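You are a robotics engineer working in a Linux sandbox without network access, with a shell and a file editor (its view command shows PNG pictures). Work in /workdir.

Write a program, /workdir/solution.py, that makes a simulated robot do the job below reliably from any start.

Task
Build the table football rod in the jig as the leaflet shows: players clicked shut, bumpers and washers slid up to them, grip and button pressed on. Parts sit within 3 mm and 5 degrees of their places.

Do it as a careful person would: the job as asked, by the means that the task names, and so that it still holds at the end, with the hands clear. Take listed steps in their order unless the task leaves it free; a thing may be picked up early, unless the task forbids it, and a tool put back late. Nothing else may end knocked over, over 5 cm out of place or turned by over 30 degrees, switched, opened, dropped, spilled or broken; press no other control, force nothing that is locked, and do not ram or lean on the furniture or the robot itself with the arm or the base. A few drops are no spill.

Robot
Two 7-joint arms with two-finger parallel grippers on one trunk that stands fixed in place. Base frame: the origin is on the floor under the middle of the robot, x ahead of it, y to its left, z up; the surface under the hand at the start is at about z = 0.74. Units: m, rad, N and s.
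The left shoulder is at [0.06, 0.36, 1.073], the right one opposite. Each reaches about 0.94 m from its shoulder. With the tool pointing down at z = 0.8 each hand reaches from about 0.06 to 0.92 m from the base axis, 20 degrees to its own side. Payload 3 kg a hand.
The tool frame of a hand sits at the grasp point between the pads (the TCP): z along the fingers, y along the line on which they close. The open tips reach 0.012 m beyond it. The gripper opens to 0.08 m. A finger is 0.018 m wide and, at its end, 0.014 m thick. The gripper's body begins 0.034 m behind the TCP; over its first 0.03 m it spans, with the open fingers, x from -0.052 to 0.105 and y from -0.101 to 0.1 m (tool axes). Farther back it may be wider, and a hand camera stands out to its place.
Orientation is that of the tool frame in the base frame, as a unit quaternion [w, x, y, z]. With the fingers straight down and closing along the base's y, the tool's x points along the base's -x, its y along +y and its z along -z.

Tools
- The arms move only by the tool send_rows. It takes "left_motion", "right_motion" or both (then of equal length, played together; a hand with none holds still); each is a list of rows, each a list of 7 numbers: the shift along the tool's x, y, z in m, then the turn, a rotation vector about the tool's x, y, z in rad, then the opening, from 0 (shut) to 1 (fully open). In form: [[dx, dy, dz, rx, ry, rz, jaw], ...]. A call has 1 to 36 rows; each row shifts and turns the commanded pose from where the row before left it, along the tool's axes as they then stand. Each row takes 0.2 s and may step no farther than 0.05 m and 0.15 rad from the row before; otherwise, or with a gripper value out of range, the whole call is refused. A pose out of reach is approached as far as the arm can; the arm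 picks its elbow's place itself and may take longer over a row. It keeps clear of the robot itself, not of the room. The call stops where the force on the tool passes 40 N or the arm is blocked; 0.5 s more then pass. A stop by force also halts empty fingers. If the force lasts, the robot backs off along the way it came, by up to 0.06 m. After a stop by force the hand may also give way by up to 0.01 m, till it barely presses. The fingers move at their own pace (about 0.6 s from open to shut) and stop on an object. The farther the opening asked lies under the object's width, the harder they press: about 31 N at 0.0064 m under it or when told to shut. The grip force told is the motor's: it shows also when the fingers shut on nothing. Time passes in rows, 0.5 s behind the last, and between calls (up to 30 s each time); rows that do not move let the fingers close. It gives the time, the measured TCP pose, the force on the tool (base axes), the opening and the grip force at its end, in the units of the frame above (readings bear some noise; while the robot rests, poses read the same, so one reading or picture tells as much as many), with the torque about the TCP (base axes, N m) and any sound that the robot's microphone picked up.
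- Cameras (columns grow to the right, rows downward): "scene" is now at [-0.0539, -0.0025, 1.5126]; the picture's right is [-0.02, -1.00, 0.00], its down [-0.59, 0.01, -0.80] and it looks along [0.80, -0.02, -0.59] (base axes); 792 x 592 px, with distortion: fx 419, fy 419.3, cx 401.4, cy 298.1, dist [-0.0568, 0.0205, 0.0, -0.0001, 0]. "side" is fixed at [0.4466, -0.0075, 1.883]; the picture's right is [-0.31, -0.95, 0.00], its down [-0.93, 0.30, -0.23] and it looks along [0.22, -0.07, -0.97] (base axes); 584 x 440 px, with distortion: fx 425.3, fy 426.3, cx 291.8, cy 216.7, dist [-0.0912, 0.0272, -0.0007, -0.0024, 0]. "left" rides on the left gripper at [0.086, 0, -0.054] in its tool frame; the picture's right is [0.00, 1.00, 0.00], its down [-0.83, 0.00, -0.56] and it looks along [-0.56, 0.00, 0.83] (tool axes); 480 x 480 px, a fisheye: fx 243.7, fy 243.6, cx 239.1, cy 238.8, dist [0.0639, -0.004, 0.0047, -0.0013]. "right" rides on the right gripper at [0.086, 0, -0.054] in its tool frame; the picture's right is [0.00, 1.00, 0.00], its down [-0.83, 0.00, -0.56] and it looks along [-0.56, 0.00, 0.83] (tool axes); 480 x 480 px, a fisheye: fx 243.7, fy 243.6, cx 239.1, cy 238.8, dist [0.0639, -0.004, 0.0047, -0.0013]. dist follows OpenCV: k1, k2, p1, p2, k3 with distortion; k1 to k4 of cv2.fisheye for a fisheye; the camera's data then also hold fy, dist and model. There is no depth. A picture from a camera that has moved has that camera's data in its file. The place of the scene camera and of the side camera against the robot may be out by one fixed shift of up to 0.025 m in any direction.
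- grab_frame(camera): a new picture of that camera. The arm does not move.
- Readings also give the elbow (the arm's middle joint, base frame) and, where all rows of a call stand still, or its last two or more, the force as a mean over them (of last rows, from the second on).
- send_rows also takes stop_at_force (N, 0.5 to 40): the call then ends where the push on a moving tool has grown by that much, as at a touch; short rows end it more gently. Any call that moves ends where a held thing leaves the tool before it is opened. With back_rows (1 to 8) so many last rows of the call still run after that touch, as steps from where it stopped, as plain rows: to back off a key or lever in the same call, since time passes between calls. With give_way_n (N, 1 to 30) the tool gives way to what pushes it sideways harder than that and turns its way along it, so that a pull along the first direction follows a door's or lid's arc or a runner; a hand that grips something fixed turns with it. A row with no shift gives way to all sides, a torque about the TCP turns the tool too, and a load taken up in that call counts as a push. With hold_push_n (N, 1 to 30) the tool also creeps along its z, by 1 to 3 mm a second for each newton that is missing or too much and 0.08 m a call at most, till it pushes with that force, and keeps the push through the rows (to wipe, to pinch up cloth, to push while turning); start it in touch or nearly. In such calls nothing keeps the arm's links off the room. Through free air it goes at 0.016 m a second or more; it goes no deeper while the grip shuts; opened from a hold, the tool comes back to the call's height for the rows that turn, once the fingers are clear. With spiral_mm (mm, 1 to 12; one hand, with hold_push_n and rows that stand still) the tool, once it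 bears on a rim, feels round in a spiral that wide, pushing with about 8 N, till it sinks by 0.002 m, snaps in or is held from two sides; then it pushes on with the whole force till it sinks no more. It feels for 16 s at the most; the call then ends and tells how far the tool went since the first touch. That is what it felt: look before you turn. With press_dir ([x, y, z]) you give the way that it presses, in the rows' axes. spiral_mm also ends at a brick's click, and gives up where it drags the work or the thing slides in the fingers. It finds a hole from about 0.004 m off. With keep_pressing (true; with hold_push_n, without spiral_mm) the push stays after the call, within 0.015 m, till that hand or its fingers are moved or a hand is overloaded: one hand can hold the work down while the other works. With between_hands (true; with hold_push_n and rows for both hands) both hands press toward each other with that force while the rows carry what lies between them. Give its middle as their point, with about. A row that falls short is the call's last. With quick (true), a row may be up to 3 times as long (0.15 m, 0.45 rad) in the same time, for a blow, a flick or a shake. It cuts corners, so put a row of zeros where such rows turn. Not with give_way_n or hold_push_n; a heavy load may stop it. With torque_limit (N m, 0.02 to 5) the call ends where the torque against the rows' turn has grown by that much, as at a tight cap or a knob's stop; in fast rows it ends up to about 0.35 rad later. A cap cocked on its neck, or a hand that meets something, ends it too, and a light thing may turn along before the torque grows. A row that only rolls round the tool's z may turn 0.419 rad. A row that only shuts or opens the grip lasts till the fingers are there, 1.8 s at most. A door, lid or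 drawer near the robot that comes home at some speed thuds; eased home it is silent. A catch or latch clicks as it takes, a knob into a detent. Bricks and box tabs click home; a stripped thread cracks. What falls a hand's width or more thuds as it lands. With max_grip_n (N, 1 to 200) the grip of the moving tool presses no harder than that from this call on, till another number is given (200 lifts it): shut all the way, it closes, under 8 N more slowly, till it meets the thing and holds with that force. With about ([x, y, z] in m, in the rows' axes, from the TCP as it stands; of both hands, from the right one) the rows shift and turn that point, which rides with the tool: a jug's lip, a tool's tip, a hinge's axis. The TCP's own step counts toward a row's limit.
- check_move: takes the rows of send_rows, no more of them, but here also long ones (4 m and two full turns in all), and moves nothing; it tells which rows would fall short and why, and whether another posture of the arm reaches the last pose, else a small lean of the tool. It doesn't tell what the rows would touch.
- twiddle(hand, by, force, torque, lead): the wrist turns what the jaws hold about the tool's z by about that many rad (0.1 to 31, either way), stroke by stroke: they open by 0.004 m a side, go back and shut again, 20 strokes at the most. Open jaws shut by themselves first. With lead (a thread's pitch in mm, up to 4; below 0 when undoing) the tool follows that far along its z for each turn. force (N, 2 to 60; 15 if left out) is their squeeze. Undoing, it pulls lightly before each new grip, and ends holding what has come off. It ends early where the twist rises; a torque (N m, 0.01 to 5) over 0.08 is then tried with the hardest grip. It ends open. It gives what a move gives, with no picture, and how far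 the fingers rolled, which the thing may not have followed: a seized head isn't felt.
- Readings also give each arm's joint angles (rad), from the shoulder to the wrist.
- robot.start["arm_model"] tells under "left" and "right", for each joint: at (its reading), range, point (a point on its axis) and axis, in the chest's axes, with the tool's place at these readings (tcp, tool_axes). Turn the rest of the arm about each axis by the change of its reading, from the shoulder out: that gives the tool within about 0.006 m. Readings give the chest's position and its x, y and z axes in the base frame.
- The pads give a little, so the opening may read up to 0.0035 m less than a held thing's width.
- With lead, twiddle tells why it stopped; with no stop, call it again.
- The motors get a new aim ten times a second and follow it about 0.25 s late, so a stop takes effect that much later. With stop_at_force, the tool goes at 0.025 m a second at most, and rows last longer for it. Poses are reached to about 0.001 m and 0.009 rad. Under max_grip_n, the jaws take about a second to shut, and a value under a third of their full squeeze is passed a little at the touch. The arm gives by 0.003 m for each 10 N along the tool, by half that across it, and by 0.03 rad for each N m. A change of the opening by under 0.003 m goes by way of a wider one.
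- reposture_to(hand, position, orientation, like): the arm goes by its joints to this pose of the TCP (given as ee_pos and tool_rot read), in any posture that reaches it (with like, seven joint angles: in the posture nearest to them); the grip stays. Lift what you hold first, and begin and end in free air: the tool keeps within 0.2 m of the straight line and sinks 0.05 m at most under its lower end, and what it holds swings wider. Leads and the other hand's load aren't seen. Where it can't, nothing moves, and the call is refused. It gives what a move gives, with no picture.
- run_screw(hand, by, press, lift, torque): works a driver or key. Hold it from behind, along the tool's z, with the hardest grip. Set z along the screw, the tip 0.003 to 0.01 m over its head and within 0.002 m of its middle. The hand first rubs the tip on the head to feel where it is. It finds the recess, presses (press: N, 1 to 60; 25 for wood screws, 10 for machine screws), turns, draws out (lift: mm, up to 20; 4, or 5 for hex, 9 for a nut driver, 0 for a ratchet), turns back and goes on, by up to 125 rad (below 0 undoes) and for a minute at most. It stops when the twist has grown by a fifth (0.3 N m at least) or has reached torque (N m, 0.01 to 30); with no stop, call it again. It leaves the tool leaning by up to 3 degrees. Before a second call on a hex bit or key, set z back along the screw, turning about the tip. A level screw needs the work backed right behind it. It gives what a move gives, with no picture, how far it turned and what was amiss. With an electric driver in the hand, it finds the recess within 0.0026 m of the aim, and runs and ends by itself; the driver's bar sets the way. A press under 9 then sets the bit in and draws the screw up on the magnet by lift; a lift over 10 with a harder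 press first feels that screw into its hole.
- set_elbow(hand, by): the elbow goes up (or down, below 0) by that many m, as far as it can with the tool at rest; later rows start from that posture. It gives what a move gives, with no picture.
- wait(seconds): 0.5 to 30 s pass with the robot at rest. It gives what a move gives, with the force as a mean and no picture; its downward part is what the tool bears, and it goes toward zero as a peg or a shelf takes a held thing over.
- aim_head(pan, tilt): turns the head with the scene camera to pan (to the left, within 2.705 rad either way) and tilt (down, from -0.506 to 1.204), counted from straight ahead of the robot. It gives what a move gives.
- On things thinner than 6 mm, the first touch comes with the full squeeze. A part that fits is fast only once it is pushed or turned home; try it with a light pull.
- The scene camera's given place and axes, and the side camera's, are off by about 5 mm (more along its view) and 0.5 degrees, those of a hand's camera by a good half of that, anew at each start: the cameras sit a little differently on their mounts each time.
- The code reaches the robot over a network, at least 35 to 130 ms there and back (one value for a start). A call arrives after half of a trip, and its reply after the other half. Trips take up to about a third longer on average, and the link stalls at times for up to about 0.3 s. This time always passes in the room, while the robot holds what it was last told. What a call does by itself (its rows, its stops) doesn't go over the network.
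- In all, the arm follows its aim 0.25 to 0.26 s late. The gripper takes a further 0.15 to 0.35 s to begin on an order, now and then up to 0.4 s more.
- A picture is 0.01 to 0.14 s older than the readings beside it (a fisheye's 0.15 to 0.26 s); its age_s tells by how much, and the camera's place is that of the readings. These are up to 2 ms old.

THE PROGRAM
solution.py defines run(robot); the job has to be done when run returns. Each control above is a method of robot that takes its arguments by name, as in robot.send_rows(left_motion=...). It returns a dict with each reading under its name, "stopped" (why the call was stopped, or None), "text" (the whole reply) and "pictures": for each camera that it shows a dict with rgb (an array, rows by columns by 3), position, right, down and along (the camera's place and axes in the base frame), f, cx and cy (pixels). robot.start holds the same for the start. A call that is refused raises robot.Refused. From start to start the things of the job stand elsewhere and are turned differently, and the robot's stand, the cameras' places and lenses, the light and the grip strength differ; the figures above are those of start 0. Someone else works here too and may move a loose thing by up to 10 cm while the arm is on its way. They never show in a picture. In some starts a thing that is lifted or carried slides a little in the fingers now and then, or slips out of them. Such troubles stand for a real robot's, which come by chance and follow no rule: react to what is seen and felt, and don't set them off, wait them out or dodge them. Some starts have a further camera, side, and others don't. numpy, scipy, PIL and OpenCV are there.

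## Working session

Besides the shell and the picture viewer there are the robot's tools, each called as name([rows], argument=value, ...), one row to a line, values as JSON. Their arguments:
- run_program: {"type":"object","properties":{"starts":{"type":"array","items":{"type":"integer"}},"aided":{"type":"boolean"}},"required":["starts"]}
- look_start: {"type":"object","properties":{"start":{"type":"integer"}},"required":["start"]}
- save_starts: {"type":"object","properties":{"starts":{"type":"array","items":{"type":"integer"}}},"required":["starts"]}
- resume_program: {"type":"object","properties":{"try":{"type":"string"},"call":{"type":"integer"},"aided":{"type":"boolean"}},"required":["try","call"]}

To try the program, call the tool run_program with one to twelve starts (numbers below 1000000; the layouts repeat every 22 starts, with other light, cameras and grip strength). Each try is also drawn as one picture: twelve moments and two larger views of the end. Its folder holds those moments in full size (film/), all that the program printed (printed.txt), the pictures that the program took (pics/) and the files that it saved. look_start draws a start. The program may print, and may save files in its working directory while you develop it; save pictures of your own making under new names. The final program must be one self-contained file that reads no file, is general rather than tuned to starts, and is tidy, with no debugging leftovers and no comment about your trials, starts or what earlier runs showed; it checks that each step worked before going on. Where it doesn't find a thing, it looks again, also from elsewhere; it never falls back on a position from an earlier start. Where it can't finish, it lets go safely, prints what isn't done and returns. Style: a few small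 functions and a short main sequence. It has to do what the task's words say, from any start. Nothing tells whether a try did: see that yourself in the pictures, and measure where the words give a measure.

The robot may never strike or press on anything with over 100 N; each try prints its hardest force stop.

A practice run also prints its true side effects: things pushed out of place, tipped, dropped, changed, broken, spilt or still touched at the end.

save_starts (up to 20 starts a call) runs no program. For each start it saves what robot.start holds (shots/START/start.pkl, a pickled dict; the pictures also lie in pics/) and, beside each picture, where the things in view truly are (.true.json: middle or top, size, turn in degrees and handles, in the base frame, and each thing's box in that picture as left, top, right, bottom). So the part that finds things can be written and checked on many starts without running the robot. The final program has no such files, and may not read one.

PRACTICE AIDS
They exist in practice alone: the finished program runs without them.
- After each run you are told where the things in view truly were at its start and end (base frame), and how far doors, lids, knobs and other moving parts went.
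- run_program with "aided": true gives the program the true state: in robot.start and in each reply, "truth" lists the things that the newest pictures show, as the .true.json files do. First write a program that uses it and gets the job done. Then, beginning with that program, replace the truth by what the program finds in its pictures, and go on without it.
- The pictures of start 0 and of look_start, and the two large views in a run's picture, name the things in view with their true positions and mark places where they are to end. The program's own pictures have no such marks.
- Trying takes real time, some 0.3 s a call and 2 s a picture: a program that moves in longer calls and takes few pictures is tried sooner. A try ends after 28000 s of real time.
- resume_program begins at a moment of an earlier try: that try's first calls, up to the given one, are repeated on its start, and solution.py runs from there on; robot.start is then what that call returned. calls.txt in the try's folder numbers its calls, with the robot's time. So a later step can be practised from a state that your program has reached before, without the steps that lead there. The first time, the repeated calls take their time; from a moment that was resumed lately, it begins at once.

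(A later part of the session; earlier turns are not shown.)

```bash
cd /workdir; cat src/a_motion.py
```

```text
"""Builds the table football rod in its jig with two arms, guided by the hand cameras and by feel.

Lengths are in mm, angles in degrees and poses 4 x 4 matrices in the base frame.
"""
import functools
import itertools
from collections import namedtuple

import cv2
import numpy as np
from scipy.spatial.transform import Rotation

X, Y, Z = np.eye(3)


class Trouble(Exception):
    """A step did not work."""


# ---------------------------------------------------------------- poses

def pose(place=(0, 0, 0), turn=(0, 0, 0)):
    """The pose with this place and rotation vector."""
    T = np.eye(4)
    T[:3, :3], T[:3, 3] = Rotation.from_rotvec(np.radians(turn)).as_matrix(), place
    return T


def shift(x=0.0, y=0.0, z=0.0):
    return pose((x, y, z))


def spin(axis, degrees):
    return pose(turn=axis * degrees)


def raised(T, by):
    return shift(z=by) @ T


def inv(T):
    return np.linalg.inv(T)


def apply(T, points):
    return np.asarray(points) @ T[:3, :3].T + T[:3, 3]


def turn_of(T):
    return np.degrees(Rotation.from_matrix(T[:3, :3]).as_rotvec())


def moved(T, by, turn=(0, 0, 0)):
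    """T shifted and turned about its own origin, both in base axes."""
    return pose(T[:3, 3] + by, turn) @ pose(-T[:3, 3]) @ T


def heading(T):
    return np.degrees(np.arctan2(T[1, 0], T[0, 0]))


def wrap(degrees):
    return (degrees + 180) % 360 - 180


def norm(v):
    return np.linalg.norm(v, axis=-1)


def unit(v):
    return v / (norm(v)[..., None] + 1e-12)


def close(A, B, distance, angle):
    return norm((A - B)[:3, 3]) < distance and norm(turn_of(inv(A) @ B)) < angle


DOWN = spin(Y, 180)


def hand(x=0.0, y=0.0, z=0.0, yaw=0.0, lean=0.0):
    """A tool pose with the fingers down, turned by yaw and then leaning so that they point ahead."""
    return shift(x, y, z) @ spin(Y, -lean) @ spin(Z, yaw) @ DOWN


# ---------------------------------------------------------------- the arms

CAMERA = shift(86, 0, -54) @ spin(Y, -34.23) @ spin(Z, 90)


class Arm:
    """One arm: its last reading, its aim and opening, its camera's mount, its load and the load's pose in the hand."""

    def __init__(self, robot, name):
        self.robot, self.name, self.mount = robot, name, CAMERA
        self.side = 1 if name == 'left' else -1
        self.shoulder = 1000 * (np.array(robot.start['chest position']) + robot.start['arm_model'][name]['point'][0])
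        self.read(robot.start)
        self.aim, self.opening, self.load, self.held = self.pose, self.width, None, None

    def read(self, reply):
        w, x, y, z = reply[self.name + '_tool_rot']
        turn = np.degrees(Rotation.from_quat([x, y, z, w]).as_rotvec())
        self.pose = pose(1000 * np.array(reply[self.name + '_ee_pos']), turn)
        self.force = np.array(reply[self.name + '_ft_force'])
        self.width = 1000 * reply[self.name + '_width']
        self.snapped = 'snap' in reply['text'].partition('heard:')[2].split('\n')[0]
        self.reply = reply

    def mid_yaw(self, T):
        """The yaw at which the last wrist joint stands in the middle of its range."""
        out = T[:3, 3] - 207 * T[:3, 2] - self.shoulder
        return np.degrees(np.arctan2(out[1], out[0])) - 45 * self.side

    def split(self, T):
        """A tool pose as place, lean (a level rotation vector) and yaw within the wrist's range."""
        axis = np.cross(-Z, T[:3, 2])
        lean = unit(axis) * np.degrees(np.arctan2(norm(axis), -T[2, 2]))
        middle = self.mid_yaw(T)
        return np.r_[T[:3, 3], lean, middle + wrap(heading(pose(turn=-lean) @ T @ DOWN) - middle)]

    def stretch(self, T):
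        """How far the wrist is from the shoulder at this tool pose."""
        out = T[:3, 3] - 207 * T[:3, 2] - self.shoulder
        along = out @ T[:3, 2]
        return np.hypot(along, norm(out - along * T[:3, 2]) - 88)

    def reaches(self, T, spare=0.0):
        return self.stretch(T) < 714 - spare and abs(self.split(T)[6] - self.mid_yaw(T)) < 155


def leg(starts, goals, step):
    """Poses along straight lines, equally many for each arm."""
    ends = {arm: (arm.split(starts[arm]), arm.split(goal)) for arm, goal in goals.items()}
    rows = max(max(norm(b[:3] - a[:3]) / step, (norm(b[3:6] - a[3:6]) + abs(b[6] - a[6])) / 8) for a, b in ends.values())
    return {arm: [pose(s[:3], s[3:6]) @ spin(Z, s[6]) @ DOWN for s in np.linspace(a, b, int(rows) + 2)[1:]]
            for arm, (a, b) in ends.items()}


def play(paths, **options):
    """Sends each arm through its list of poses. Returns why it stopped early, or None."""
    for first in range(0, len(next(iter(paths.values()))), 36):
        motion = {}
        for arm, path in paths.items():
            rows = motion[arm.name + '_motion'] = []
            for T in path[first:first + 36]:
                step, arm.aim = inv(arm.aim) @ T, T
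                rows.append([*(step[:3, 3] / 1000).tolist(), *np.radians(turn_of(step)).tolist(), min(arm.opening / 80, 1.0)])
        reply = arm.robot.send_rows(**motion, **options)
        cut = reply['stopped'] or ('out of reach' if 'out of reach' in reply['text'] else None)
        for arm in paths:
            arm.read(reply)
            if cut or 'hold_push_n' in options:
                arm.aim = arm.pose
        if cut:
            return cut
    return None


def move(*stages, step=40, rest=0, **options):
    """Moves through stages, each a dict of arm: pose, then stands still for some rows."""
    paths = {arm: [arm.aim] for arm in stages[0]}
    for goals in stages:
        for arm, poses in leg({arm: path[-1] for arm, path in paths.items()}, goals, step).items():
            paths[arm] += poses + poses[-1:]
    return play({arm: path[1:] + path[-1:] * rest for arm, path in paths.items()}, **options)


def go(*stages, **options):
    """A move that has to get to its end."""
    cut = move(*stages, **options)
    if cut:
        raise Trouble(cut)


def settle(goals, within=0.6):
    """Corrects the aim until the measured poses are within so many mm and degrees of the goals."""
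    for gain in (1.0, 0.6, 0.5):
        if all(close(arm.pose, goal, within, within) for arm, goal in goals.items()):
            return
        go({arm: moved(arm.aim, gain * (goal[:3, 3] - arm.pose[:3, 3]), gain * turn_of(goal @ inv(arm.pose)))
            for arm, goal in goals.items()})


def set_jaws(arms, opening):
    """Opens or shuts the fingers and waits for them."""
    for arm in arms:
        arm.opening = opening
    return play({arm: [arm.aim] * 6 for arm in arms})
```

```bash
cd /workdir; cat src/f_job.py
```

```text
# ---------------------------------------------------------------- handling parts

def take(bench, part, tools, width):
    """Lowers the open hands to their tool poses, grips a part of this width and lifts it a little."""
    bench.travel({arm: raised(tool, 25) for arm, tool in tools.items()})
    settle({arm: raised(tool, 25) for arm, tool in tools.items()})
    move({arm: raised(arm.aim, -25) for arm in tools}, step=6, stop_at_force=6)
    if not all(close(arm.pose, tool, 3, 3) for arm, tool in tools.items()):
        raise Trouble(f'the fingers met something on the way to the {part.kind.name}')
    set_jaws(tools, 0)
    if any(abs(arm.width + 1 - width) > 3 for arm in tools):
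        raise Trouble(f'the fingers did not close on the {part.kind.name}')
    for arm in tools:
        arm.load, arm.held = part, inv(arm.pose) @ part.pose
    go({arm: raised(arm.aim, 25) for arm in tools}, step=8, stop_at_force=10)


def slide(bench, part, hop):
    """Presses the shut fingers on a shell and draws it over the table."""
    arm, tool = hop.arm, hop.start @ hop.grasp.tool
    bench.travel({arm: raised(tool, 8)})
    move({arm: raised(tool, -4)}, step=2, stop_at_force=2)
    play(leg({arm: arm.aim}, {arm: moved(arm.aim, (hop.end - hop.start)[:3, 3])}, 6), hold_push_n=4, press_dir=(-arm.aim[2, :3]).tolist())
    part.pose = moved(part.pose, (arm.pose - tool)[:3, 3] * [1, 1, 0])
    go({arm: raised(arm.aim, 25)})


def measure_in_hand(arm):
    """Measures how the load sits in the fingers."""
    view, kind = View(arm), arm.load.kind
    T, share = refit(kind, [view], view.tool @ arm.held, [4, 1, 4, 1, 5 if kind in SHELLS else 2, 1], view.tool[:3, :3])
    if share < kind.least:
        raise Trouble(f'the {kind.name} has slipped in the fingers')
    arm.held = inv(view.tool) @ T


def lower(arms, goal, force=5):
    """Lowers the load to a pose until it bears. Returns how far above that pose it stopped."""
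    tools = {arm: raised(goal @ inv(arm.held), 11) for arm in arms}
    go(tools, step=10)
    settle(tools)
    move({arm: raised(arm.aim, -15) for arm in arms}, step=2, stop_at_force=force)
    return max(((arm.pose @ arm.held) - goal)[2, 3] for arm in arms)


def let_go(arms, opening):
    """Opens the fingers and lifts them clear."""
    for arm in arms:
        if arm.load:
            arm.load.pose, arm.load = arm.pose @ arm.held, None
    set_jaws(arms, opening)
    go({arm: raised(arm.aim, 25) for arm in arms}, step=10, rest=1)


def advance(bench, part, path, later=()):
    """Closes in on a part, looking and planning anew on the way, and makes its next hop.

    A hop to a place on the table is completed. The last hop is returned with the part still in the hand.
    """
    views = []
    for height in 70, 25:
        hop, last = route(bench, part, path, later)
        hop.arm.opening = hop.grasp.opening
        bench.travel({hop.arm: raised(hop.start @ hop.grasp.tool, height)})
        views.append(View(hop.arm))
        bench.locate(part, views)
    hop, last = route(bench, part, path, later)
    hop.arm.opening, part.pose = hop.grasp.opening, hop.start
    if last and later:
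        return hop
    if not hop.grasp.width:
        return slide(bench, part, hop)
    take(bench, part, {hop.arm: hop.start @ hop.grasp.tool}, hop.grasp.width)
    if last:
        return hop
    bench.travel({hop.arm: raised(hop.end @ inv(hop.arm.held), 30)})
    measure_in_hand(hop.arm)
    if lower([hop.arm], hop.end) > 6:
        raise Trouble(f'something is in the way of the {part.kind.name}')
    let_go([hop.arm], hop.grasp.opening)
    part.pose = bench.rested(part.kind, part.pose)
    return None


def handiest(bench, kind, path):
    """The loose part of a kind that is easiest to bring to a seat."""
    def effort(part):
        try:
            hop, last = route(bench, part, path)
        except Trouble:
            return np.inf
        return hop.cost + 10 * (not last) + norm((part.pose - path[-1])[:3, 3]) / 100

    if not bench.loose(kind):
        raise Trouble(f'no {kind.name} is to be seen')
    return min(bench.loose(kind), key=effort)


def fetch(bench, part, path):
    """Gets a part into a hand that can take it along the path into its seat."""
    for _ in range(5):
        hop = advance(bench, part, path)
        if hop:
            return hop
    raise Trouble(f'the {part.kind.name} cannot be gripped properly')


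def is_seated(bench, arm, part, seat, within):
    """Looks at a part from where the hand is and from higher up."""
    views = [View(arm)]
    go({arm: raised(arm.aim, 35)}, rest=1)
    part.pose = seat
    bench.locate(part, views + [View(arm)])
    return close(part.pose, seat, within, 3.5)


def recover(bench):
    """Puts down what is still held, near where it was taken, and lifts the hands clear."""
    carriers = [arm for arm in bench.arms if arm.load and arm.width > 5]
    if carriers:
        goal = carriers[0].load.pose
        try:
            bench.travel({arm: raised(goal @ inv(arm.held), 30) for arm in carriers})
            move({arm: raised(arm.aim, -35) for arm in carriers}, step=3, stop_at_force=5)
        except Trouble as trouble:
            print(f'While putting the {carriers[0].load.kind.name} back: {trouble}')
    for arm in bench.arms:
        arm.opening, arm.load = max(arm.opening, min(arm.width + 14, 80)), None
    play({arm: [arm.aim] * 6 for arm in bench.arms})
    move({arm: raised(arm.aim, max(950 - arm.aim[2, 3], 0)) for arm in bench.arms}, step=15)


# ---------------------------------------------------------------- the leaflet's steps

def seat_shell(bench, kind, seat):
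    """Lays a pegged shell into its nest, or snaps a striped one onto it."""
    part = handiest(bench, kind, [seat])
    hop = fetch(bench, part, [seat])
    arm = hop.arm
    bench.travel({arm: raised(seat @ inv(arm.held), 30)})
    measure_in_hand(arm)
    if not close(inv(arm.held), hop.grasp.tool, 4, 6):
        raise Trouble(f'the {kind.name} has slid in the fingers')
    gap = lower([arm], seat)
    snapped = arm.snapped
    if gap > 2 or kind is STRIPED and not snapped:
        play({arm: [arm.aim] * 3}, hold_push_n=10 if kind is STRIPED else 4, spiral_mm=3, press_dir=(-arm.aim[2, :3]).tolist())
        snapped = arm.snapped
    let_go([arm], hop.grasp.opening)
    part.mounted = snapped
    if not is_seated(bench, arm, part, seat, 3) or kind is STRIPED and not snapped:
        raise Trouble(f'the {kind.name} has not gone home')
    part.mounted = True


def clear_rod_ends(bench, seats):
    """Moves striped shells out of places where the gripper will have no room once the rod is in."""
    later = [(ROD, rod_seat(bench))] + [(STRIPED, raised(seat, -13)) for seat in seats]
    for part in bench.loose(STRIPED):
        for _ in range(4):
            if not route(bench, part, seats[1:2], later)[1]:
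                advance(bench, part, seats[1:2], later)


def rod_seat(bench):
    return bench.jig @ shift(y=-310)


def rod_grasp(bench, arm, rod):
    """The most upright way for an arm to hold its end of the rod, at both ends of the rod's way."""
    relief = bench.relief(rod)
    for lean, pitch in sorted(itertools.product(range(10, 40, 5), (0, 10, 20)), key=sum):
        grasp = shift(y=327 + 302 * arm.side) @ spin(Y, -lean) @ spin(X, -pitch * arm.side) @ hand(0, 0, 2, -90 * arm.side)
        if all(relief.admits(arm, T @ grasp, 30) for T in (rod.pose, rod_seat(bench))):
            return grasp
    raise Trouble('there is no room to grip the rod')


def seat_rod(bench):
    """Lifts the rod with both hands and lays it into the shells, the pegs in its holes."""
    if not bench.loose(ROD):
        raise Trouble('the rod is not to be seen')
    rod, seat, arms, views = bench.loose(ROD)[0], rod_seat(bench), bench.arms, []
    grasps = {arm: rod_grasp(bench, arm, rod) for arm in arms}
    bench.right.opening = bench.left.opening = 30
    for height in 70, 25:
        bench.travel({arm: raised(rod.pose @ grasps[arm], height) for arm in arms})
        views.append(View(bench.right))
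        bench.locate(rod, views)
    take(bench, rod, {arm: rod.pose @ grasps[arm] for arm in arms}, 14)
    bench.travel({arm: raised(seat @ inv(arm.held), 25) for arm in arms})
    taken = bench.right.held
    measure_in_hand(bench.right)
    slid = shift(y=(inv(taken) @ bench.right.held)[1, 3])
    bench.right.held, bench.left.held = taken @ slid, bench.left.held @ slid
    if lower(arms, seat, 6) > 2.5:
        raise Trouble('the pegs have not found the holes in the rod')
    let_go(arms, 30)
    if not is_seated(bench, bench.right, rod, seat, 3):
        raise Trouble('the rod does not lie in the shells')
    rod.mounted = True


def thread(arm, entry, seat, snaps):
    """Slides the load onto the rod's end and along to its seat, feeling for the way where it sticks."""
    way = seat[:3, 1]
    settle({arm: entry @ inv(arm.held)})

    def still_to_go():
        return (seat - arm.pose @ arm.held)[:3, 3] @ way

    for _ in range(3):
        move({arm: moved(arm.aim, way * (still_to_go() + 5))}, step=4, stop_at_force=4)
        if arm.snapped or arm.width < 5 or still_to_go() < 3.5 and not snaps:
            return True
        play({arm: [arm.aim] * 3}, hold_push_n=10 if snaps else 6, spiral_mm=5, press_dir=(way @ arm.aim[:3, :3]).tolist())
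        if arm.snapped or arm.width < 5:
            return True
    if still_to_go() < 8:
        return True
    move({arm: moved(arm.aim, way * (still_to_go() - norm((seat - entry)[:3, 3])))}, step=4, stop_at_force=10)
    raise Trouble(f'the {arm.load.kind.name} does not go onto the rod')


def push_home(bench, arm, part, start, seat, force):
    """Pushes a round part along the rod from behind, with the fingers forked round the rod."""
    fork = shift(y=part.kind.low[1] - 9.5) @ hand(0, 0, 4, 90)
    arm.opening = 19 if part.kind is not BUTTON else 10
    bench.travel({arm: raised(start @ shift(y=-6) @ fork, 25)})
    settle({arm: raised(start @ shift(y=-6) @ fork, 25)})
    go({arm: raised(arm.aim, -25)}, step=5, stop_at_force=5)
    move({arm: seat @ shift(y=5) @ fork}, step=4, stop_at_force=force)
    go({arm: moved(arm.aim, -5 * seat[:3, 1])}, step=5)
    let_go([arm], 46)


def seat_round(bench, kind, seat, lead):
    """Puts a bumper, a washer, the grip or the button on from a place lead mm before its seat."""
    entry, snaps = seat @ shift(y=-lead), kind in (GRIP, BUTTON)
    part = handiest(bench, kind, [entry, seat])
    hop = fetch(bench, part, [entry, seat])
    arm, rolled = hop.arm, inv(seat) @ hop.end
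    bench.travel({arm: entry @ rolled @ inv(arm.held)})
    measure_in_hand(arm)
    thread(arm, entry @ rolled, hop.end, snaps)
    home = arm.snapped or kind is BUMPER and arm.width > 5
    let_go([arm], 46)
    if not home:
        push_home(bench, arm, part, seat @ rolled if close(part.pose, hop.end, 6, 180) else entry @ rolled, hop.end, 20 if snaps else 4)
    if not is_seated(bench, arm, part, seat, 4):
        raise Trouble(f'the {kind.name} has not gone home')
    part.mounted = True


def leaflet(bench):
    """The steps in their order, as (what, function, arguments)."""
    nests = {'right': -170, 'middle': 0, 'left': 170}
    ends = {'right': (bench.jig, 370), 'left': (bench.jig @ spin(Z, 180), 300)}
    tops = {name: bench.jig @ shift(0, y, 6.5) for name, y in nests.items()}
    return [*((f'{name} pegged shell', seat_shell, PEGGED, raised(top, -13)) for name, top in tops.items()),
            ('room for the rod', clear_rod_ends, list(tops.values())), ('rod', seat_rod),
            *((f'{name} striped shell', seat_shell, STRIPED, top) for name, top in tops.items()),
            *((f'{name} {kind.name}', seat_round, kind, end @ shift(y=-place), length - place + kind.high[1] + 8)
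              for kind, place in ((BUMPER, 199), (WASHER, 214.5)) for name, (end, length) in ends.items()),
            ('grip', seat_round, GRIP, bench.jig @ shift(y=-371), 55), ('button', seat_round, BUTTON, bench.jig @ shift(y=-425), 16)]


def persist(bench, what, step, *arguments):
    """Does a step. After a trouble it frees the hands, looks over the table and tries again."""
    for attempt in range(6):
        try:
            if attempt:
                bench.survey()
            step(bench, *arguments)
            return True
        except (Trouble, bench.right.robot.Refused) as trouble:
            print(f'{what}: {trouble}')
            recover(bench)
    return False


def run(robot):
    bench = Bench(robot)
    bench.find_jig()
    steps = leaflet(bench)
    while steps and persist(bench, *steps[0]):
        steps.pop(0)
    bench.travel({arm: parked(arm) for arm in bench.arms})
    print('Not done: ' + ', '.join(step[0] for step in steps) if steps else 'The rod is built.')
```

```bash
cd /workdir; cat src/b_vision.py src/c_search.py
```

```text
# ---------------------------------------------------------------- pictures

RED, DARK, WHITE, BROWN, YELLOW, BLUE = range(6)


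def likeness(rgb):
    """How much a pixel looks like each of the colours; a step of 1 is a clear edge."""
    r, g, b = np.moveaxis(rgb + 10, -1, 0)
    top, low = np.maximum(np.maximum(r, g), b), np.minimum(np.minimum(r, g), b)
    return np.stack([np.minimum((2 * r - 2.6 * g + 0.6 * b) / (r + g), 0.8) / 0.22, -np.log(top) / 0.25,
                     low / top / 0.2 + np.log(top) / 0.4, (r - g) / (r + g) / 0.05, (g - b) / (g + b) / 0.15], -1)


def shades(rgb, light):
    """How surely each pixel has each of the colours, from 0 to 1."""
    r, g, b = np.moveaxis(rgb + 10, -1, 0)
    redder, greener, bright = (r - g) / (r + g), (g - b) / (g + b), rgb.max(-1) / light
    lit = (bright - 0.4) / 0.2
    return np.clip([(redder - 0.2) / 0.2, 1 - lit, np.minimum((0.1 - np.hypot(redder + 0.02, greener)) / 0.04, lit - 0.7),
                    np.minimum((0.08 - abs(redder - 0.2)) / 0.04, greener / 0.1), np.minimum(greener / 0.1 - 2.5, (0.2 - redder) / 0.05),
                    np.minimum(-(redder + greener) / 0.05 - 2, lit + 0.5)], 0, 1)


class View:
    """A picture from a hand camera, with the tool pose at which it was taken."""

    def __init__(self, arm):
        picture = arm.robot.grab_frame(camera=arm.name)['pictures'][arm.name]
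        self.arm, self.width = arm, arm.width
        self.rgb = np.asarray(picture['rgb'], np.float32)
        self.light = np.percentile(self.rgb.max(2), 75)
        self.focal, self.centre = np.array([picture['f'], picture['fy']]), np.array([picture['cx'], picture['cy']])
        self.lens = np.r_[picture['dist'][::-1], 1]
        axes = Rotation.from_matrix(np.transpose([picture[name] for name in ('right', 'down', 'along')])).as_matrix()
        self.tool = arm.pose.copy()
        self.tool[:3, :3] = axes @ CAMERA[:3, :3].T

    @property
    def camera(self):
        return self.tool @ self.arm.mount

    def project(self, points):
        """The pixels of points given in the camera's frame."""
        angle = np.arctan2(norm(points[..., :2]), points[..., 2])
        return unit(points[..., :2]) * (angle * np.polyval(self.lens, angle ** 2))[..., None] * self.focal + self.centre

    def on_level(self, pixels, z):
        """The points at height z that these pixels show."""
        flat = (pixels - self.centre) / self.focal
        angle = norm(flat)
        for _ in range(10):
            angle = norm(flat) / np.polyval(self.lens, angle ** 2)
        rays = np.c_[unit(flat) * np.sin(angle)[:, None], np.cos(angle)] @ self.camera[:3, :3].T
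        return self.camera[:3, 3] + rays * ((z - self.camera[2, 3]) / np.minimum(rays[:, 2], -0.05))[:, None]

    def shows(self, points):
        """Which points are near, in the picture, and hidden neither by the fingers nor by the gripper's body."""
        local, eye = apply(inv(self.tool), points), self.arm.mount[:3, 3]
        seen = apply(inv(self.arm.mount), local)
        clear = (norm(seen) < 450) & (unit(seen)[..., 2] > 0.47) & (abs(self.project(seen) - self.rgb.shape[0] / 2) < 232).all(-1)
        for x, low, inner in (27, -35, 0), (10, 11, self.width / 2 + 1.5), (-10, 11, self.width / 2 + 1.5):
            passing = eye + (local - eye) * ((eye[0] - x) / np.maximum(eye[0] - local[..., 0], 1e-6))[..., None]
            clear &= (local[..., 0] > x) | (passing[..., 2] > low) | (abs(passing[..., 1]) < inner)
        return clear

    def sample(self, pixels):
        return cv2.remap(self.rgb, pixels.astype(np.float32), None, cv2.INTER_LINEAR)

    def shades_at(self, points):
        """The shades at a two-dimensional array of points; none where they are hidden."""
        return shades(self.sample(self.project(apply(inv(self.camera), points))), self.light) * self.shows(points)

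    def edges(self, outline, T):
        """The visible edge points of an outline at pose T: in the camera's frame, as pixels, their normals, colours."""
        to_camera = inv(self.camera) @ T
        edge = outline(inv(to_camera)[:3, 3])
        edge = edge[self.shows(apply(T, edge[:, :3]))]
        points = apply(to_camera, edge[:, :3])
        pixels = self.project(points)
        along, out = (self.project(apply(to_camera, edge[:, :3] + 0.1 * edge[:, k:k + 3])) - pixels for k in (3, 6))
        normals = unit(along[:, ::-1] * [1, -1])
        return points, pixels, normals * np.sign((normals * out).sum(1))[:, None], edge[:, 9].astype(int)

    def misses(self, pixels, normals, colours, reach):
        """How many pixels outward the picture's edges lie, and where there is an edge at all."""
        steps, rows = np.arange(-reach - 2.5, reach + 2.6, 0.5), np.arange(len(pixels))
        lines = pixels[:, None] + steps[:, None] * normals[:, None]
        rgb = sum(self.sample(lines + k * (normals[:, ::-1] * [1, -1])[:, None]) for k in (-1, 0, 1)) / 3
        like = likeness(rgb)[rows, :, colours]
        drops = like[:, 2:-8] - like[:, 8:-2]
        best = np.argmax(drops * (1 - 0.4 * abs(steps[5:-5]) / reach), 1)
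        window = rgb[rows[:, None], best[:, None] + np.arange(11)]
        slope = np.maximum((np.diff(window, axis=1) * (window[:, 9] - window[:, 1])[:, None]).sum(2), 0) ** 2 + 1e-6
        return steps[best] + slope @ (0.25 + 0.5 * np.arange(10)) / slope.sum(1), drops[rows, best] > 1


def fit(outline, views, guess, slack, reaches=(6, 4, 2, 2), axes=np.eye(3), calibrate=()):
    """Moves a pose until its outline lies on the pictures' edges. Returns it, and the share of the outline found.

    slack tells how far the guess may be off along and about the axes. The camera mounts of the arms to calibrate move too.
    """
    T, stiffness = guess, 1 / np.r_[slack, [4, 4, 4, 0.5, 0.5, 0.5] * len(calibrate)] ** 2
    for reach in reaches:
        rows, count = [np.zeros((0, len(stiffness) + 1))], 0
        for view in views:
            points, pixels, normals, colours = view.edges(outline, T)
            if len(points):
                miss, found = view.misses(pixels, normals, colours, reach)
                slope = ((view.project(points[:, None] + 0.01 * np.eye(3)) - pixels[:, None]) * normals[:, None]).sum(2) * 100
                along, levers = slope @ view.camera[:3, :3].T @ axes, (apply(view.camera, points) - T[:3, 3]) @ axes
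                mounts = [np.c_[-slope, np.radians(np.cross(slope, points))] * (arm is view.arm) for arm in calibrate]
                rows.append(np.column_stack([miss, along, np.radians(np.cross(levers, along)), *mounts])[found])
                count += len(points)
        misses, slopes, step = np.vstack(rows)[:, 0], np.vstack(rows)[:, 1:], 0 * stiffness
        remounts = [np.r_[D[:3, 3], turn_of(D)] for D in (inv(CAMERA) @ arm.mount for arm in calibrate)]
        strayed = np.concatenate([(T - guess)[:3, 3] @ axes, turn_of(T @ inv(guess)) @ axes, *remounts])
        for scale in reach * np.array([0.6, 0.4, 0.25, 0.18, 0.18]):
            weighted = slopes.T / (scale ** 2 + (misses - slopes @ step) ** 2) / 4
            step = np.linalg.solve(weighted @ slopes + np.diag(stiffness), weighted @ misses - stiffness * strayed)
        T = moved(T, axes @ step[:3], axes @ step[3:6])
        for arm, change in zip(calibrate, step[6:].reshape(-1, 2, 3)):
            arm.mount = arm.mount @ pose(*change)
    return T, np.sum(abs(misses - slopes @ step) < 1) / max(count, 15)


# ---------------------------------------------------------------- outlines

def edge(points, along, out, colour):
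    """Rows of point, direction, direction away from the colour, and colour."""
    return np.c_[points, np.broadcast_to(along, points.shape), np.broadcast_to(out, points.shape), [colour] * len(points)]


def line(a, b, out, colour, spacing=2.5):
    a, b = np.array(a, float), np.array(b, float)
    return edge(np.linspace(a, b, int(norm(b - a) / spacing) + 3)[1:-1], unit(b - a), out, colour)


RAYS = np.array([[np.cos(a), 0, np.sin(a)] for a in np.radians(np.arange(5, 360, 10))])


def band(eye, y, radius, out, colour):
    """The visible half of a colour's border round the y axis."""
    return edge(RAYS * radius + Y * y, np.cross(RAYS, Y), out * Y, colour)[RAYS @ unit(eye - Y * y) > 0.3]


def flanks(eye, y0, y1, radius, colour):
    """The two straight borders of a cylinder along the y axis."""
    towards, spread = np.arctan2(eye[2], eye[0]), np.arccos(min(radius / np.hypot(eye[0], eye[2]), 1))
    outs = [np.array([np.cos(a), 0, np.sin(a)]) for a in (towards - spread, towards + spread)]
    return np.vstack([line(out * radius + Y * y0, out * radius + Y * y1, out, colour, 3) for out in outs])


def drum(eye, y0, y1, radius, colour):
    """The silhouette of a cylinder along the y axis."""
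    rims = [edge(RAYS * radius + Y * y, np.cross(RAYS, Y), RAYS + out * Y, colour)[(RAYS @ eye > radius) != (out * (eye[1] - y) > 0)]
            for y, out in ((y0, -1), (y1, 1))]
    return np.vstack(rims + [flanks(eye, y0, y1, radius, colour)])


def jig_outline(eye):
    """The dark figures on the floors of the three nests, from the rod's axis over the middle one."""
    head = RAYS[::2][:, [0, 2, 1]]
    figure = [edge(head * 10.65 + X * 29.4, np.cross(head, Z), head, DARK), line((15.6, -8, 0), (15.6, 8, 0), X, DARK)]
    for side in (-1, 1):
        for x0, x1, half in (-79, -68.6, 9.3), (-68.6, -44, 7.65), (-42, -24.15, 12.35), (-24.15, 15.6, 15.05):
            figure.append(line((x0, side * half, 0), (x1, side * half, 0), side * Y, DARK, 3.5))
        figure.append(line((-44, side * 7.65, 0), (-44, side * 12.35, 0), -X, DARK))
    figures = np.vstack([np.vstack(figure) + np.r_[0, y, -13, np.zeros(7)] for y in (-170, 0, 170)])
    return figures[abs(figures[:, 1] - eye[1]) < 2 * eye[2] + 30]


def shell_outline(eye, back):
    """Half a player, head along x, from the middle of its thickness at the groove. back is +1 if its back is up."""
    seen = np.array([eye[0], eye[1], back * eye[2] + 6.5])

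    def border(axis, out, wall, span, thick, colour, joint=0.0):
        """The silhouette of a wall that is sharp at the mating face (depth 0) and rounded at the back."""
        section = [(0, joint), (0, thick - 2.5), (0.75, thick - 0.75), (2.5, thick)] if seen[2] > 0 or not joint else [(0, 0)]
        inset, depth = max(section, key=lambda c: (out * (wall - seen[axis]) - c[0]) / (abs(seen[2] - c[1]) + 1e-6))
        ends = [np.r_[np.roll([wall - out * inset, along], axis), back * (depth - 6.5)] for along in span]
        return line(*ends, out * np.eye(3)[axis], colour)

    lines = [border(0, -1, -85.8, (-8, 8), 12.6, DARK), border(0, 1, -70, (-7, 7), 12.6, DARK, 6.5),
             border(0, -1, -44, (-7, 7), 12.6, WHITE, 8), border(0, 1, -24, (-11, 11), 12.6, WHITE, 10)]
    for side in (-1, 1):
        lines.append(border(0, 1, 16, (9 * side, 15 * side), 13, RED))
        for span, half, thick, colour in (((-84, -72), 11, 12.6, DARK), ((-67, -47), 9, 8.7, RED), ((-42, -26), 14, 12.6, WHITE),
                                          ((-23, -8), 16.9, 13, RED), ((8, 15), 16.9, 13, RED)):
            lines.append(border(1, side, side * half, span, thick, colour))
    return np.vstack(lines)


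def pegged_outline(eye):
    return shell_outline(eye, -1)


def striped_outline(eye):
    stripes = [line((-19, y + 2.2 * side, 6.4), (11, y + 2.2 * side, 6.4), side * Y, WHITE, 6) for y in (-8, 0, 8) for side in (-1, 1)]
    ends = [line((x, y - 1, 6.4), (x, y + 1, 6.4), out * X, WHITE) for y in (-8, 0, 8) for x, out in ((-21.1, -1), (13.4, 1))]
    return np.vstack([shell_outline(eye, 1)] + (stripes + ends if eye[2] > 10 else []))


def bumper_outline(eye):
    return drum(eye, -11.8, 11.8, 14.85, DARK)


def washer_outline(eye):
    """The washer's silhouette, and the border between its bright rim and its shaded face."""
    side = np.sign(eye[1])
    return np.vstack([drum(eye, -2.95, 2.95, 14.95, WHITE), band(eye, 2.95 * side, 14.95, side, WHITE)])


def grip_outline(eye):
    """The grip, with its rings and its bore towards +y."""
    rings = [band(eye, y + out, 14.4, out, DARK) for y in (24.1, 30, 35.9) for out in (-1, 1)]
    return np.vstack([drum(eye, -47.7, 47.7, 14.4, BROWN)] + rings)


def button_outline(eye):
    """The button's head, with the stem towards +y."""
    return drum(eye, -5.75, 5.75, 13.1, RED)


def rod_outline(eye):
    """The rod's yellow band, from its middle; the rod runs along +y."""
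    return np.vstack([flanks(eye, -19, 19, 6.8, YELLOW), band(eye, -20.25, 6.8, -1, YELLOW), band(eye, 20.25, 6.8, 1, YELLOW)])


# ---------------------------------------------------------------- the kit

class Kind:
    """A sort of part. marks are (x, y, z, colour, weight); stances are its likely poses over the table."""

    def __init__(self, name, outline, marks, low, high, stances, least):
        self.name, self.outline, self.marks, self.stances, self.least = name, outline, np.array(marks, float), stances, least
        self.low, self.high = np.array(low, float), np.array(high, float)

    def score(self, seen):
        """The weighted share of the marks that have their colours; seen gives the shade at each mark."""
        weights = self.marks[:, 4]
        return sum(weight * shade for weight, shade in zip(weights, seen)) / weights.clip(0).sum()

    def resembles(self, view, T):
        return self.score(view.shades_at(apply(T, self.marks[None, :, :3]))[self.marks[:, 3].astype(int), 0, range(len(self.marks))])


def lying(*heights):
    return [shift(z=z) for z in heights]


def flat(*heights):
    return [shift(z=z) @ spin(X, 90) for z in heights]


def ring_marks(colour, radius, *ys):
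    top = [(*ray * radius + Y * y, colour, 1) for ray in RAYS[3:15:3] for y in ys]
    return top + [(x, 0, 0, colour, -2 * len(ys)) for x in (-24, 24)]


BODY = [(-78, 0, 6, DARK, 2), (-62, 0, 3, RED, 1), (-50, 0, 3, RED, 1), (-34, -8, 6, WHITE, 1), (-34, 8, 6, WHITE, 1), (29, 0, 5, DARK, -1)]
CHEST = [(x, y, 6.4) for x in (-16, 11) for y in (-8, 0, 8)]
SHELL = (-86, -17, -6.5), (40, 17, 6.5), lying(6.5, 18.5, 46.5), 0.6
PEGGED = Kind('pegged shell', pegged_outline, BODY + [(*p, RED, 0.7) for p in CHEST], *SHELL)
STRIPED = Kind('striped shell', striped_outline, BODY + [(*p, RED, -0.5) for p in CHEST], *SHELL)
BUMPER = Kind('bumper', bumper_outline, ring_marks(DARK, 11, -7, 7), (-15, -12, -15), (15, 12, 15), lying(22, 15) + flat(12, 24), 0.55)
WASHER = Kind('washer', washer_outline, ring_marks(WHITE, 13, 0), (-15, -3, -15), (15, 3, 15), lying(22, 15) + flat(3, 15), 0.5)
GRIP = Kind('grip', grip_outline, ring_marks(BROWN, 10, -43, -14, 14, 43), (-14.5, -48, -14.5), (14.5, 48, 14.5),
            lying(22, 14.5), 0.45)
BUTTON = Kind('button', button_outline, ring_marks(RED, 10, -2, 2), (-13, -6, -13), (13, 14, 13), lying(21, 13) + flat(6, 18), 0.5)
ROD = Kind('rod', rod_outline, [(x, y, 0, YELLOW, weight) for y in (-16, 0, 16) for x, weight in ((0, 1), (-12, -0.5), (12, -0.5))]
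           + [(0, 32, 0, YELLOW, -1), (0, 50, 0, BLUE, -1), (0, 80, 0, BLUE, -1)], (-7, -25, -7), (7, 645, 7), lying(37, 53), 0.55)
JIG = Kind('jig', jig_outline, [(x, y + side, -13, DARK, weight) for y in (-170, 0, 170) for x, side, weight in
                                ((-70, 0, 1), (-10, -9, 1), (-10, 9, 1), (29, 0, 1), (-60, -14, -1), (-60, 14, -1), (-85, 0, -1))],
           (-100, -235, -53), (52, 235, -41), lying(53), 0.4)
SHELLS = PEGGED, STRIPED
KIT = {PEGGED: 3, STRIPED: 3, ROD: 1, GRIP: 1, BUMPER: 2, WASHER: 2, BUTTON: 1}


# ---------------------------------------------------------------- finding things

CELL = 2
GRID = np.moveaxis(np.mgrid[-170:370:CELL, -360:360:CELL, 0:1], 0, -1)[:, :, 0]


def guesses(kind, view, stance, count=10):
    """The poses at which the colours in one picture suit a kind best."""
    marks = apply(stance, kind.marks[:, :3])
    middle = marks.mean(0)
    points = GRID + np.r_[view.camera[:2, 3], middle[2]]
    seen = [cv2.blur(shade, (2, 2)) for shade in view.shades_at(points).astype(np.float32)]
    table = np.argwhere(cv2.blur(seen[BLUE], (5, 5)) > 0.9)[:, ::-1]
    if len(table) == 0:
        return
    table = cv2.fillConvexPoly(np.zeros(GRID.shape[:2], np.float32), cv2.convexHull(table), 1)
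    turns = np.arange(0, 360, np.clip(400 / norm(marks - middle).max(), 2, 20).round())
    steps = np.round([apply(spin(Z, turn), marks - middle)[:, :2] / CELL for turn in turns]).astype(int)
    scores = np.array([kind.score(np.roll(seen[int(c)], -s, (0, 1)) for c, s in zip(kind.marks[:, 3], step)) for step in steps]) * table
    for _ in range(count):
        k, i, j = np.unravel_index(scores.argmax(), scores.shape)
        if scores[k, i, j] < 0.45:
            return
        yield pose(points[i, j], Z * turns[k]) @ pose(-middle) @ stance
        scores[abs(wrap(turns - turns[k])) < 35, max(i - 6, 0):i + 7, max(j - 6, 0):j + 7] = 0


def inside(kind, T, points, margin=0.0):
    local = apply(inv(T), points)
    return ((local > kind.low - margin) & (local < kind.high + margin)).all(-1)


def refit(kind, views, guess, slack, axes=np.eye(3)):
    """The best of several fits that begin round the guess."""
    fits = [fit(kind.outline, views, guess @ shift(x, y), slack, (5, 4, 3, 2), axes) for x, y in ((0, 0), (2, 5), (-2, -5))]
    T = max(fits, key=lambda f: f[1] - norm((f[0] - guess)[:3, 3]) / 200)[0]
    return fit(kind.outline, views, T, slack, (3, 2, 2), axes)


def search(kind, views, table, count, known=()):
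    """The poses of up to so many parts of a kind, apart from the known parts (kind, pose)."""
    found = []
    for stance in kind.stances:
        fits = []
        for view in views:
            for guess in guesses(kind, view, shift(z=table) @ stance):
                ray = guess[:3, 3] + np.arange(-30, 31, 5)[:, None] * unit((view.camera - guess)[:3, 3])
                if guess[0, 3] > 960 or any(inside(k, P, ray, 1).any() for k, P in known) or any(close(guess, P, 10, 20) for _, P in fits):
                    continue
                T = fit(kind.outline, [view], guess, [5, 5, 0.1, 0.1, 0.1, 10], (5, 4, 3))[0]
                if kind.resembles(view, T) > 0.55:
                    T, share = refit(kind, views, T, [4, 4, 3, 0.3, 0.3, 5])
                    looks = [kind.resembles(v, T) for v in views if v.shows(T[:3, 3])] or [0]
                    if DBG: print('     ', kind.name, view.name[-4:], vec(T), round(share, 2), np.array(looks))
                    if share > kind.least and np.mean(looks) > 0.4:
                        fits.append((share + max(looks) + 0.05 * len(looks), T))
        for _, T in sorted(fits, key=lambda f: -f[0]):
            if len(found) < count and not any(inside(kind, P, T[:3, 3], 8) for P in found):
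                found.append(T)
        if len(found) == count:
            break
    return found
```

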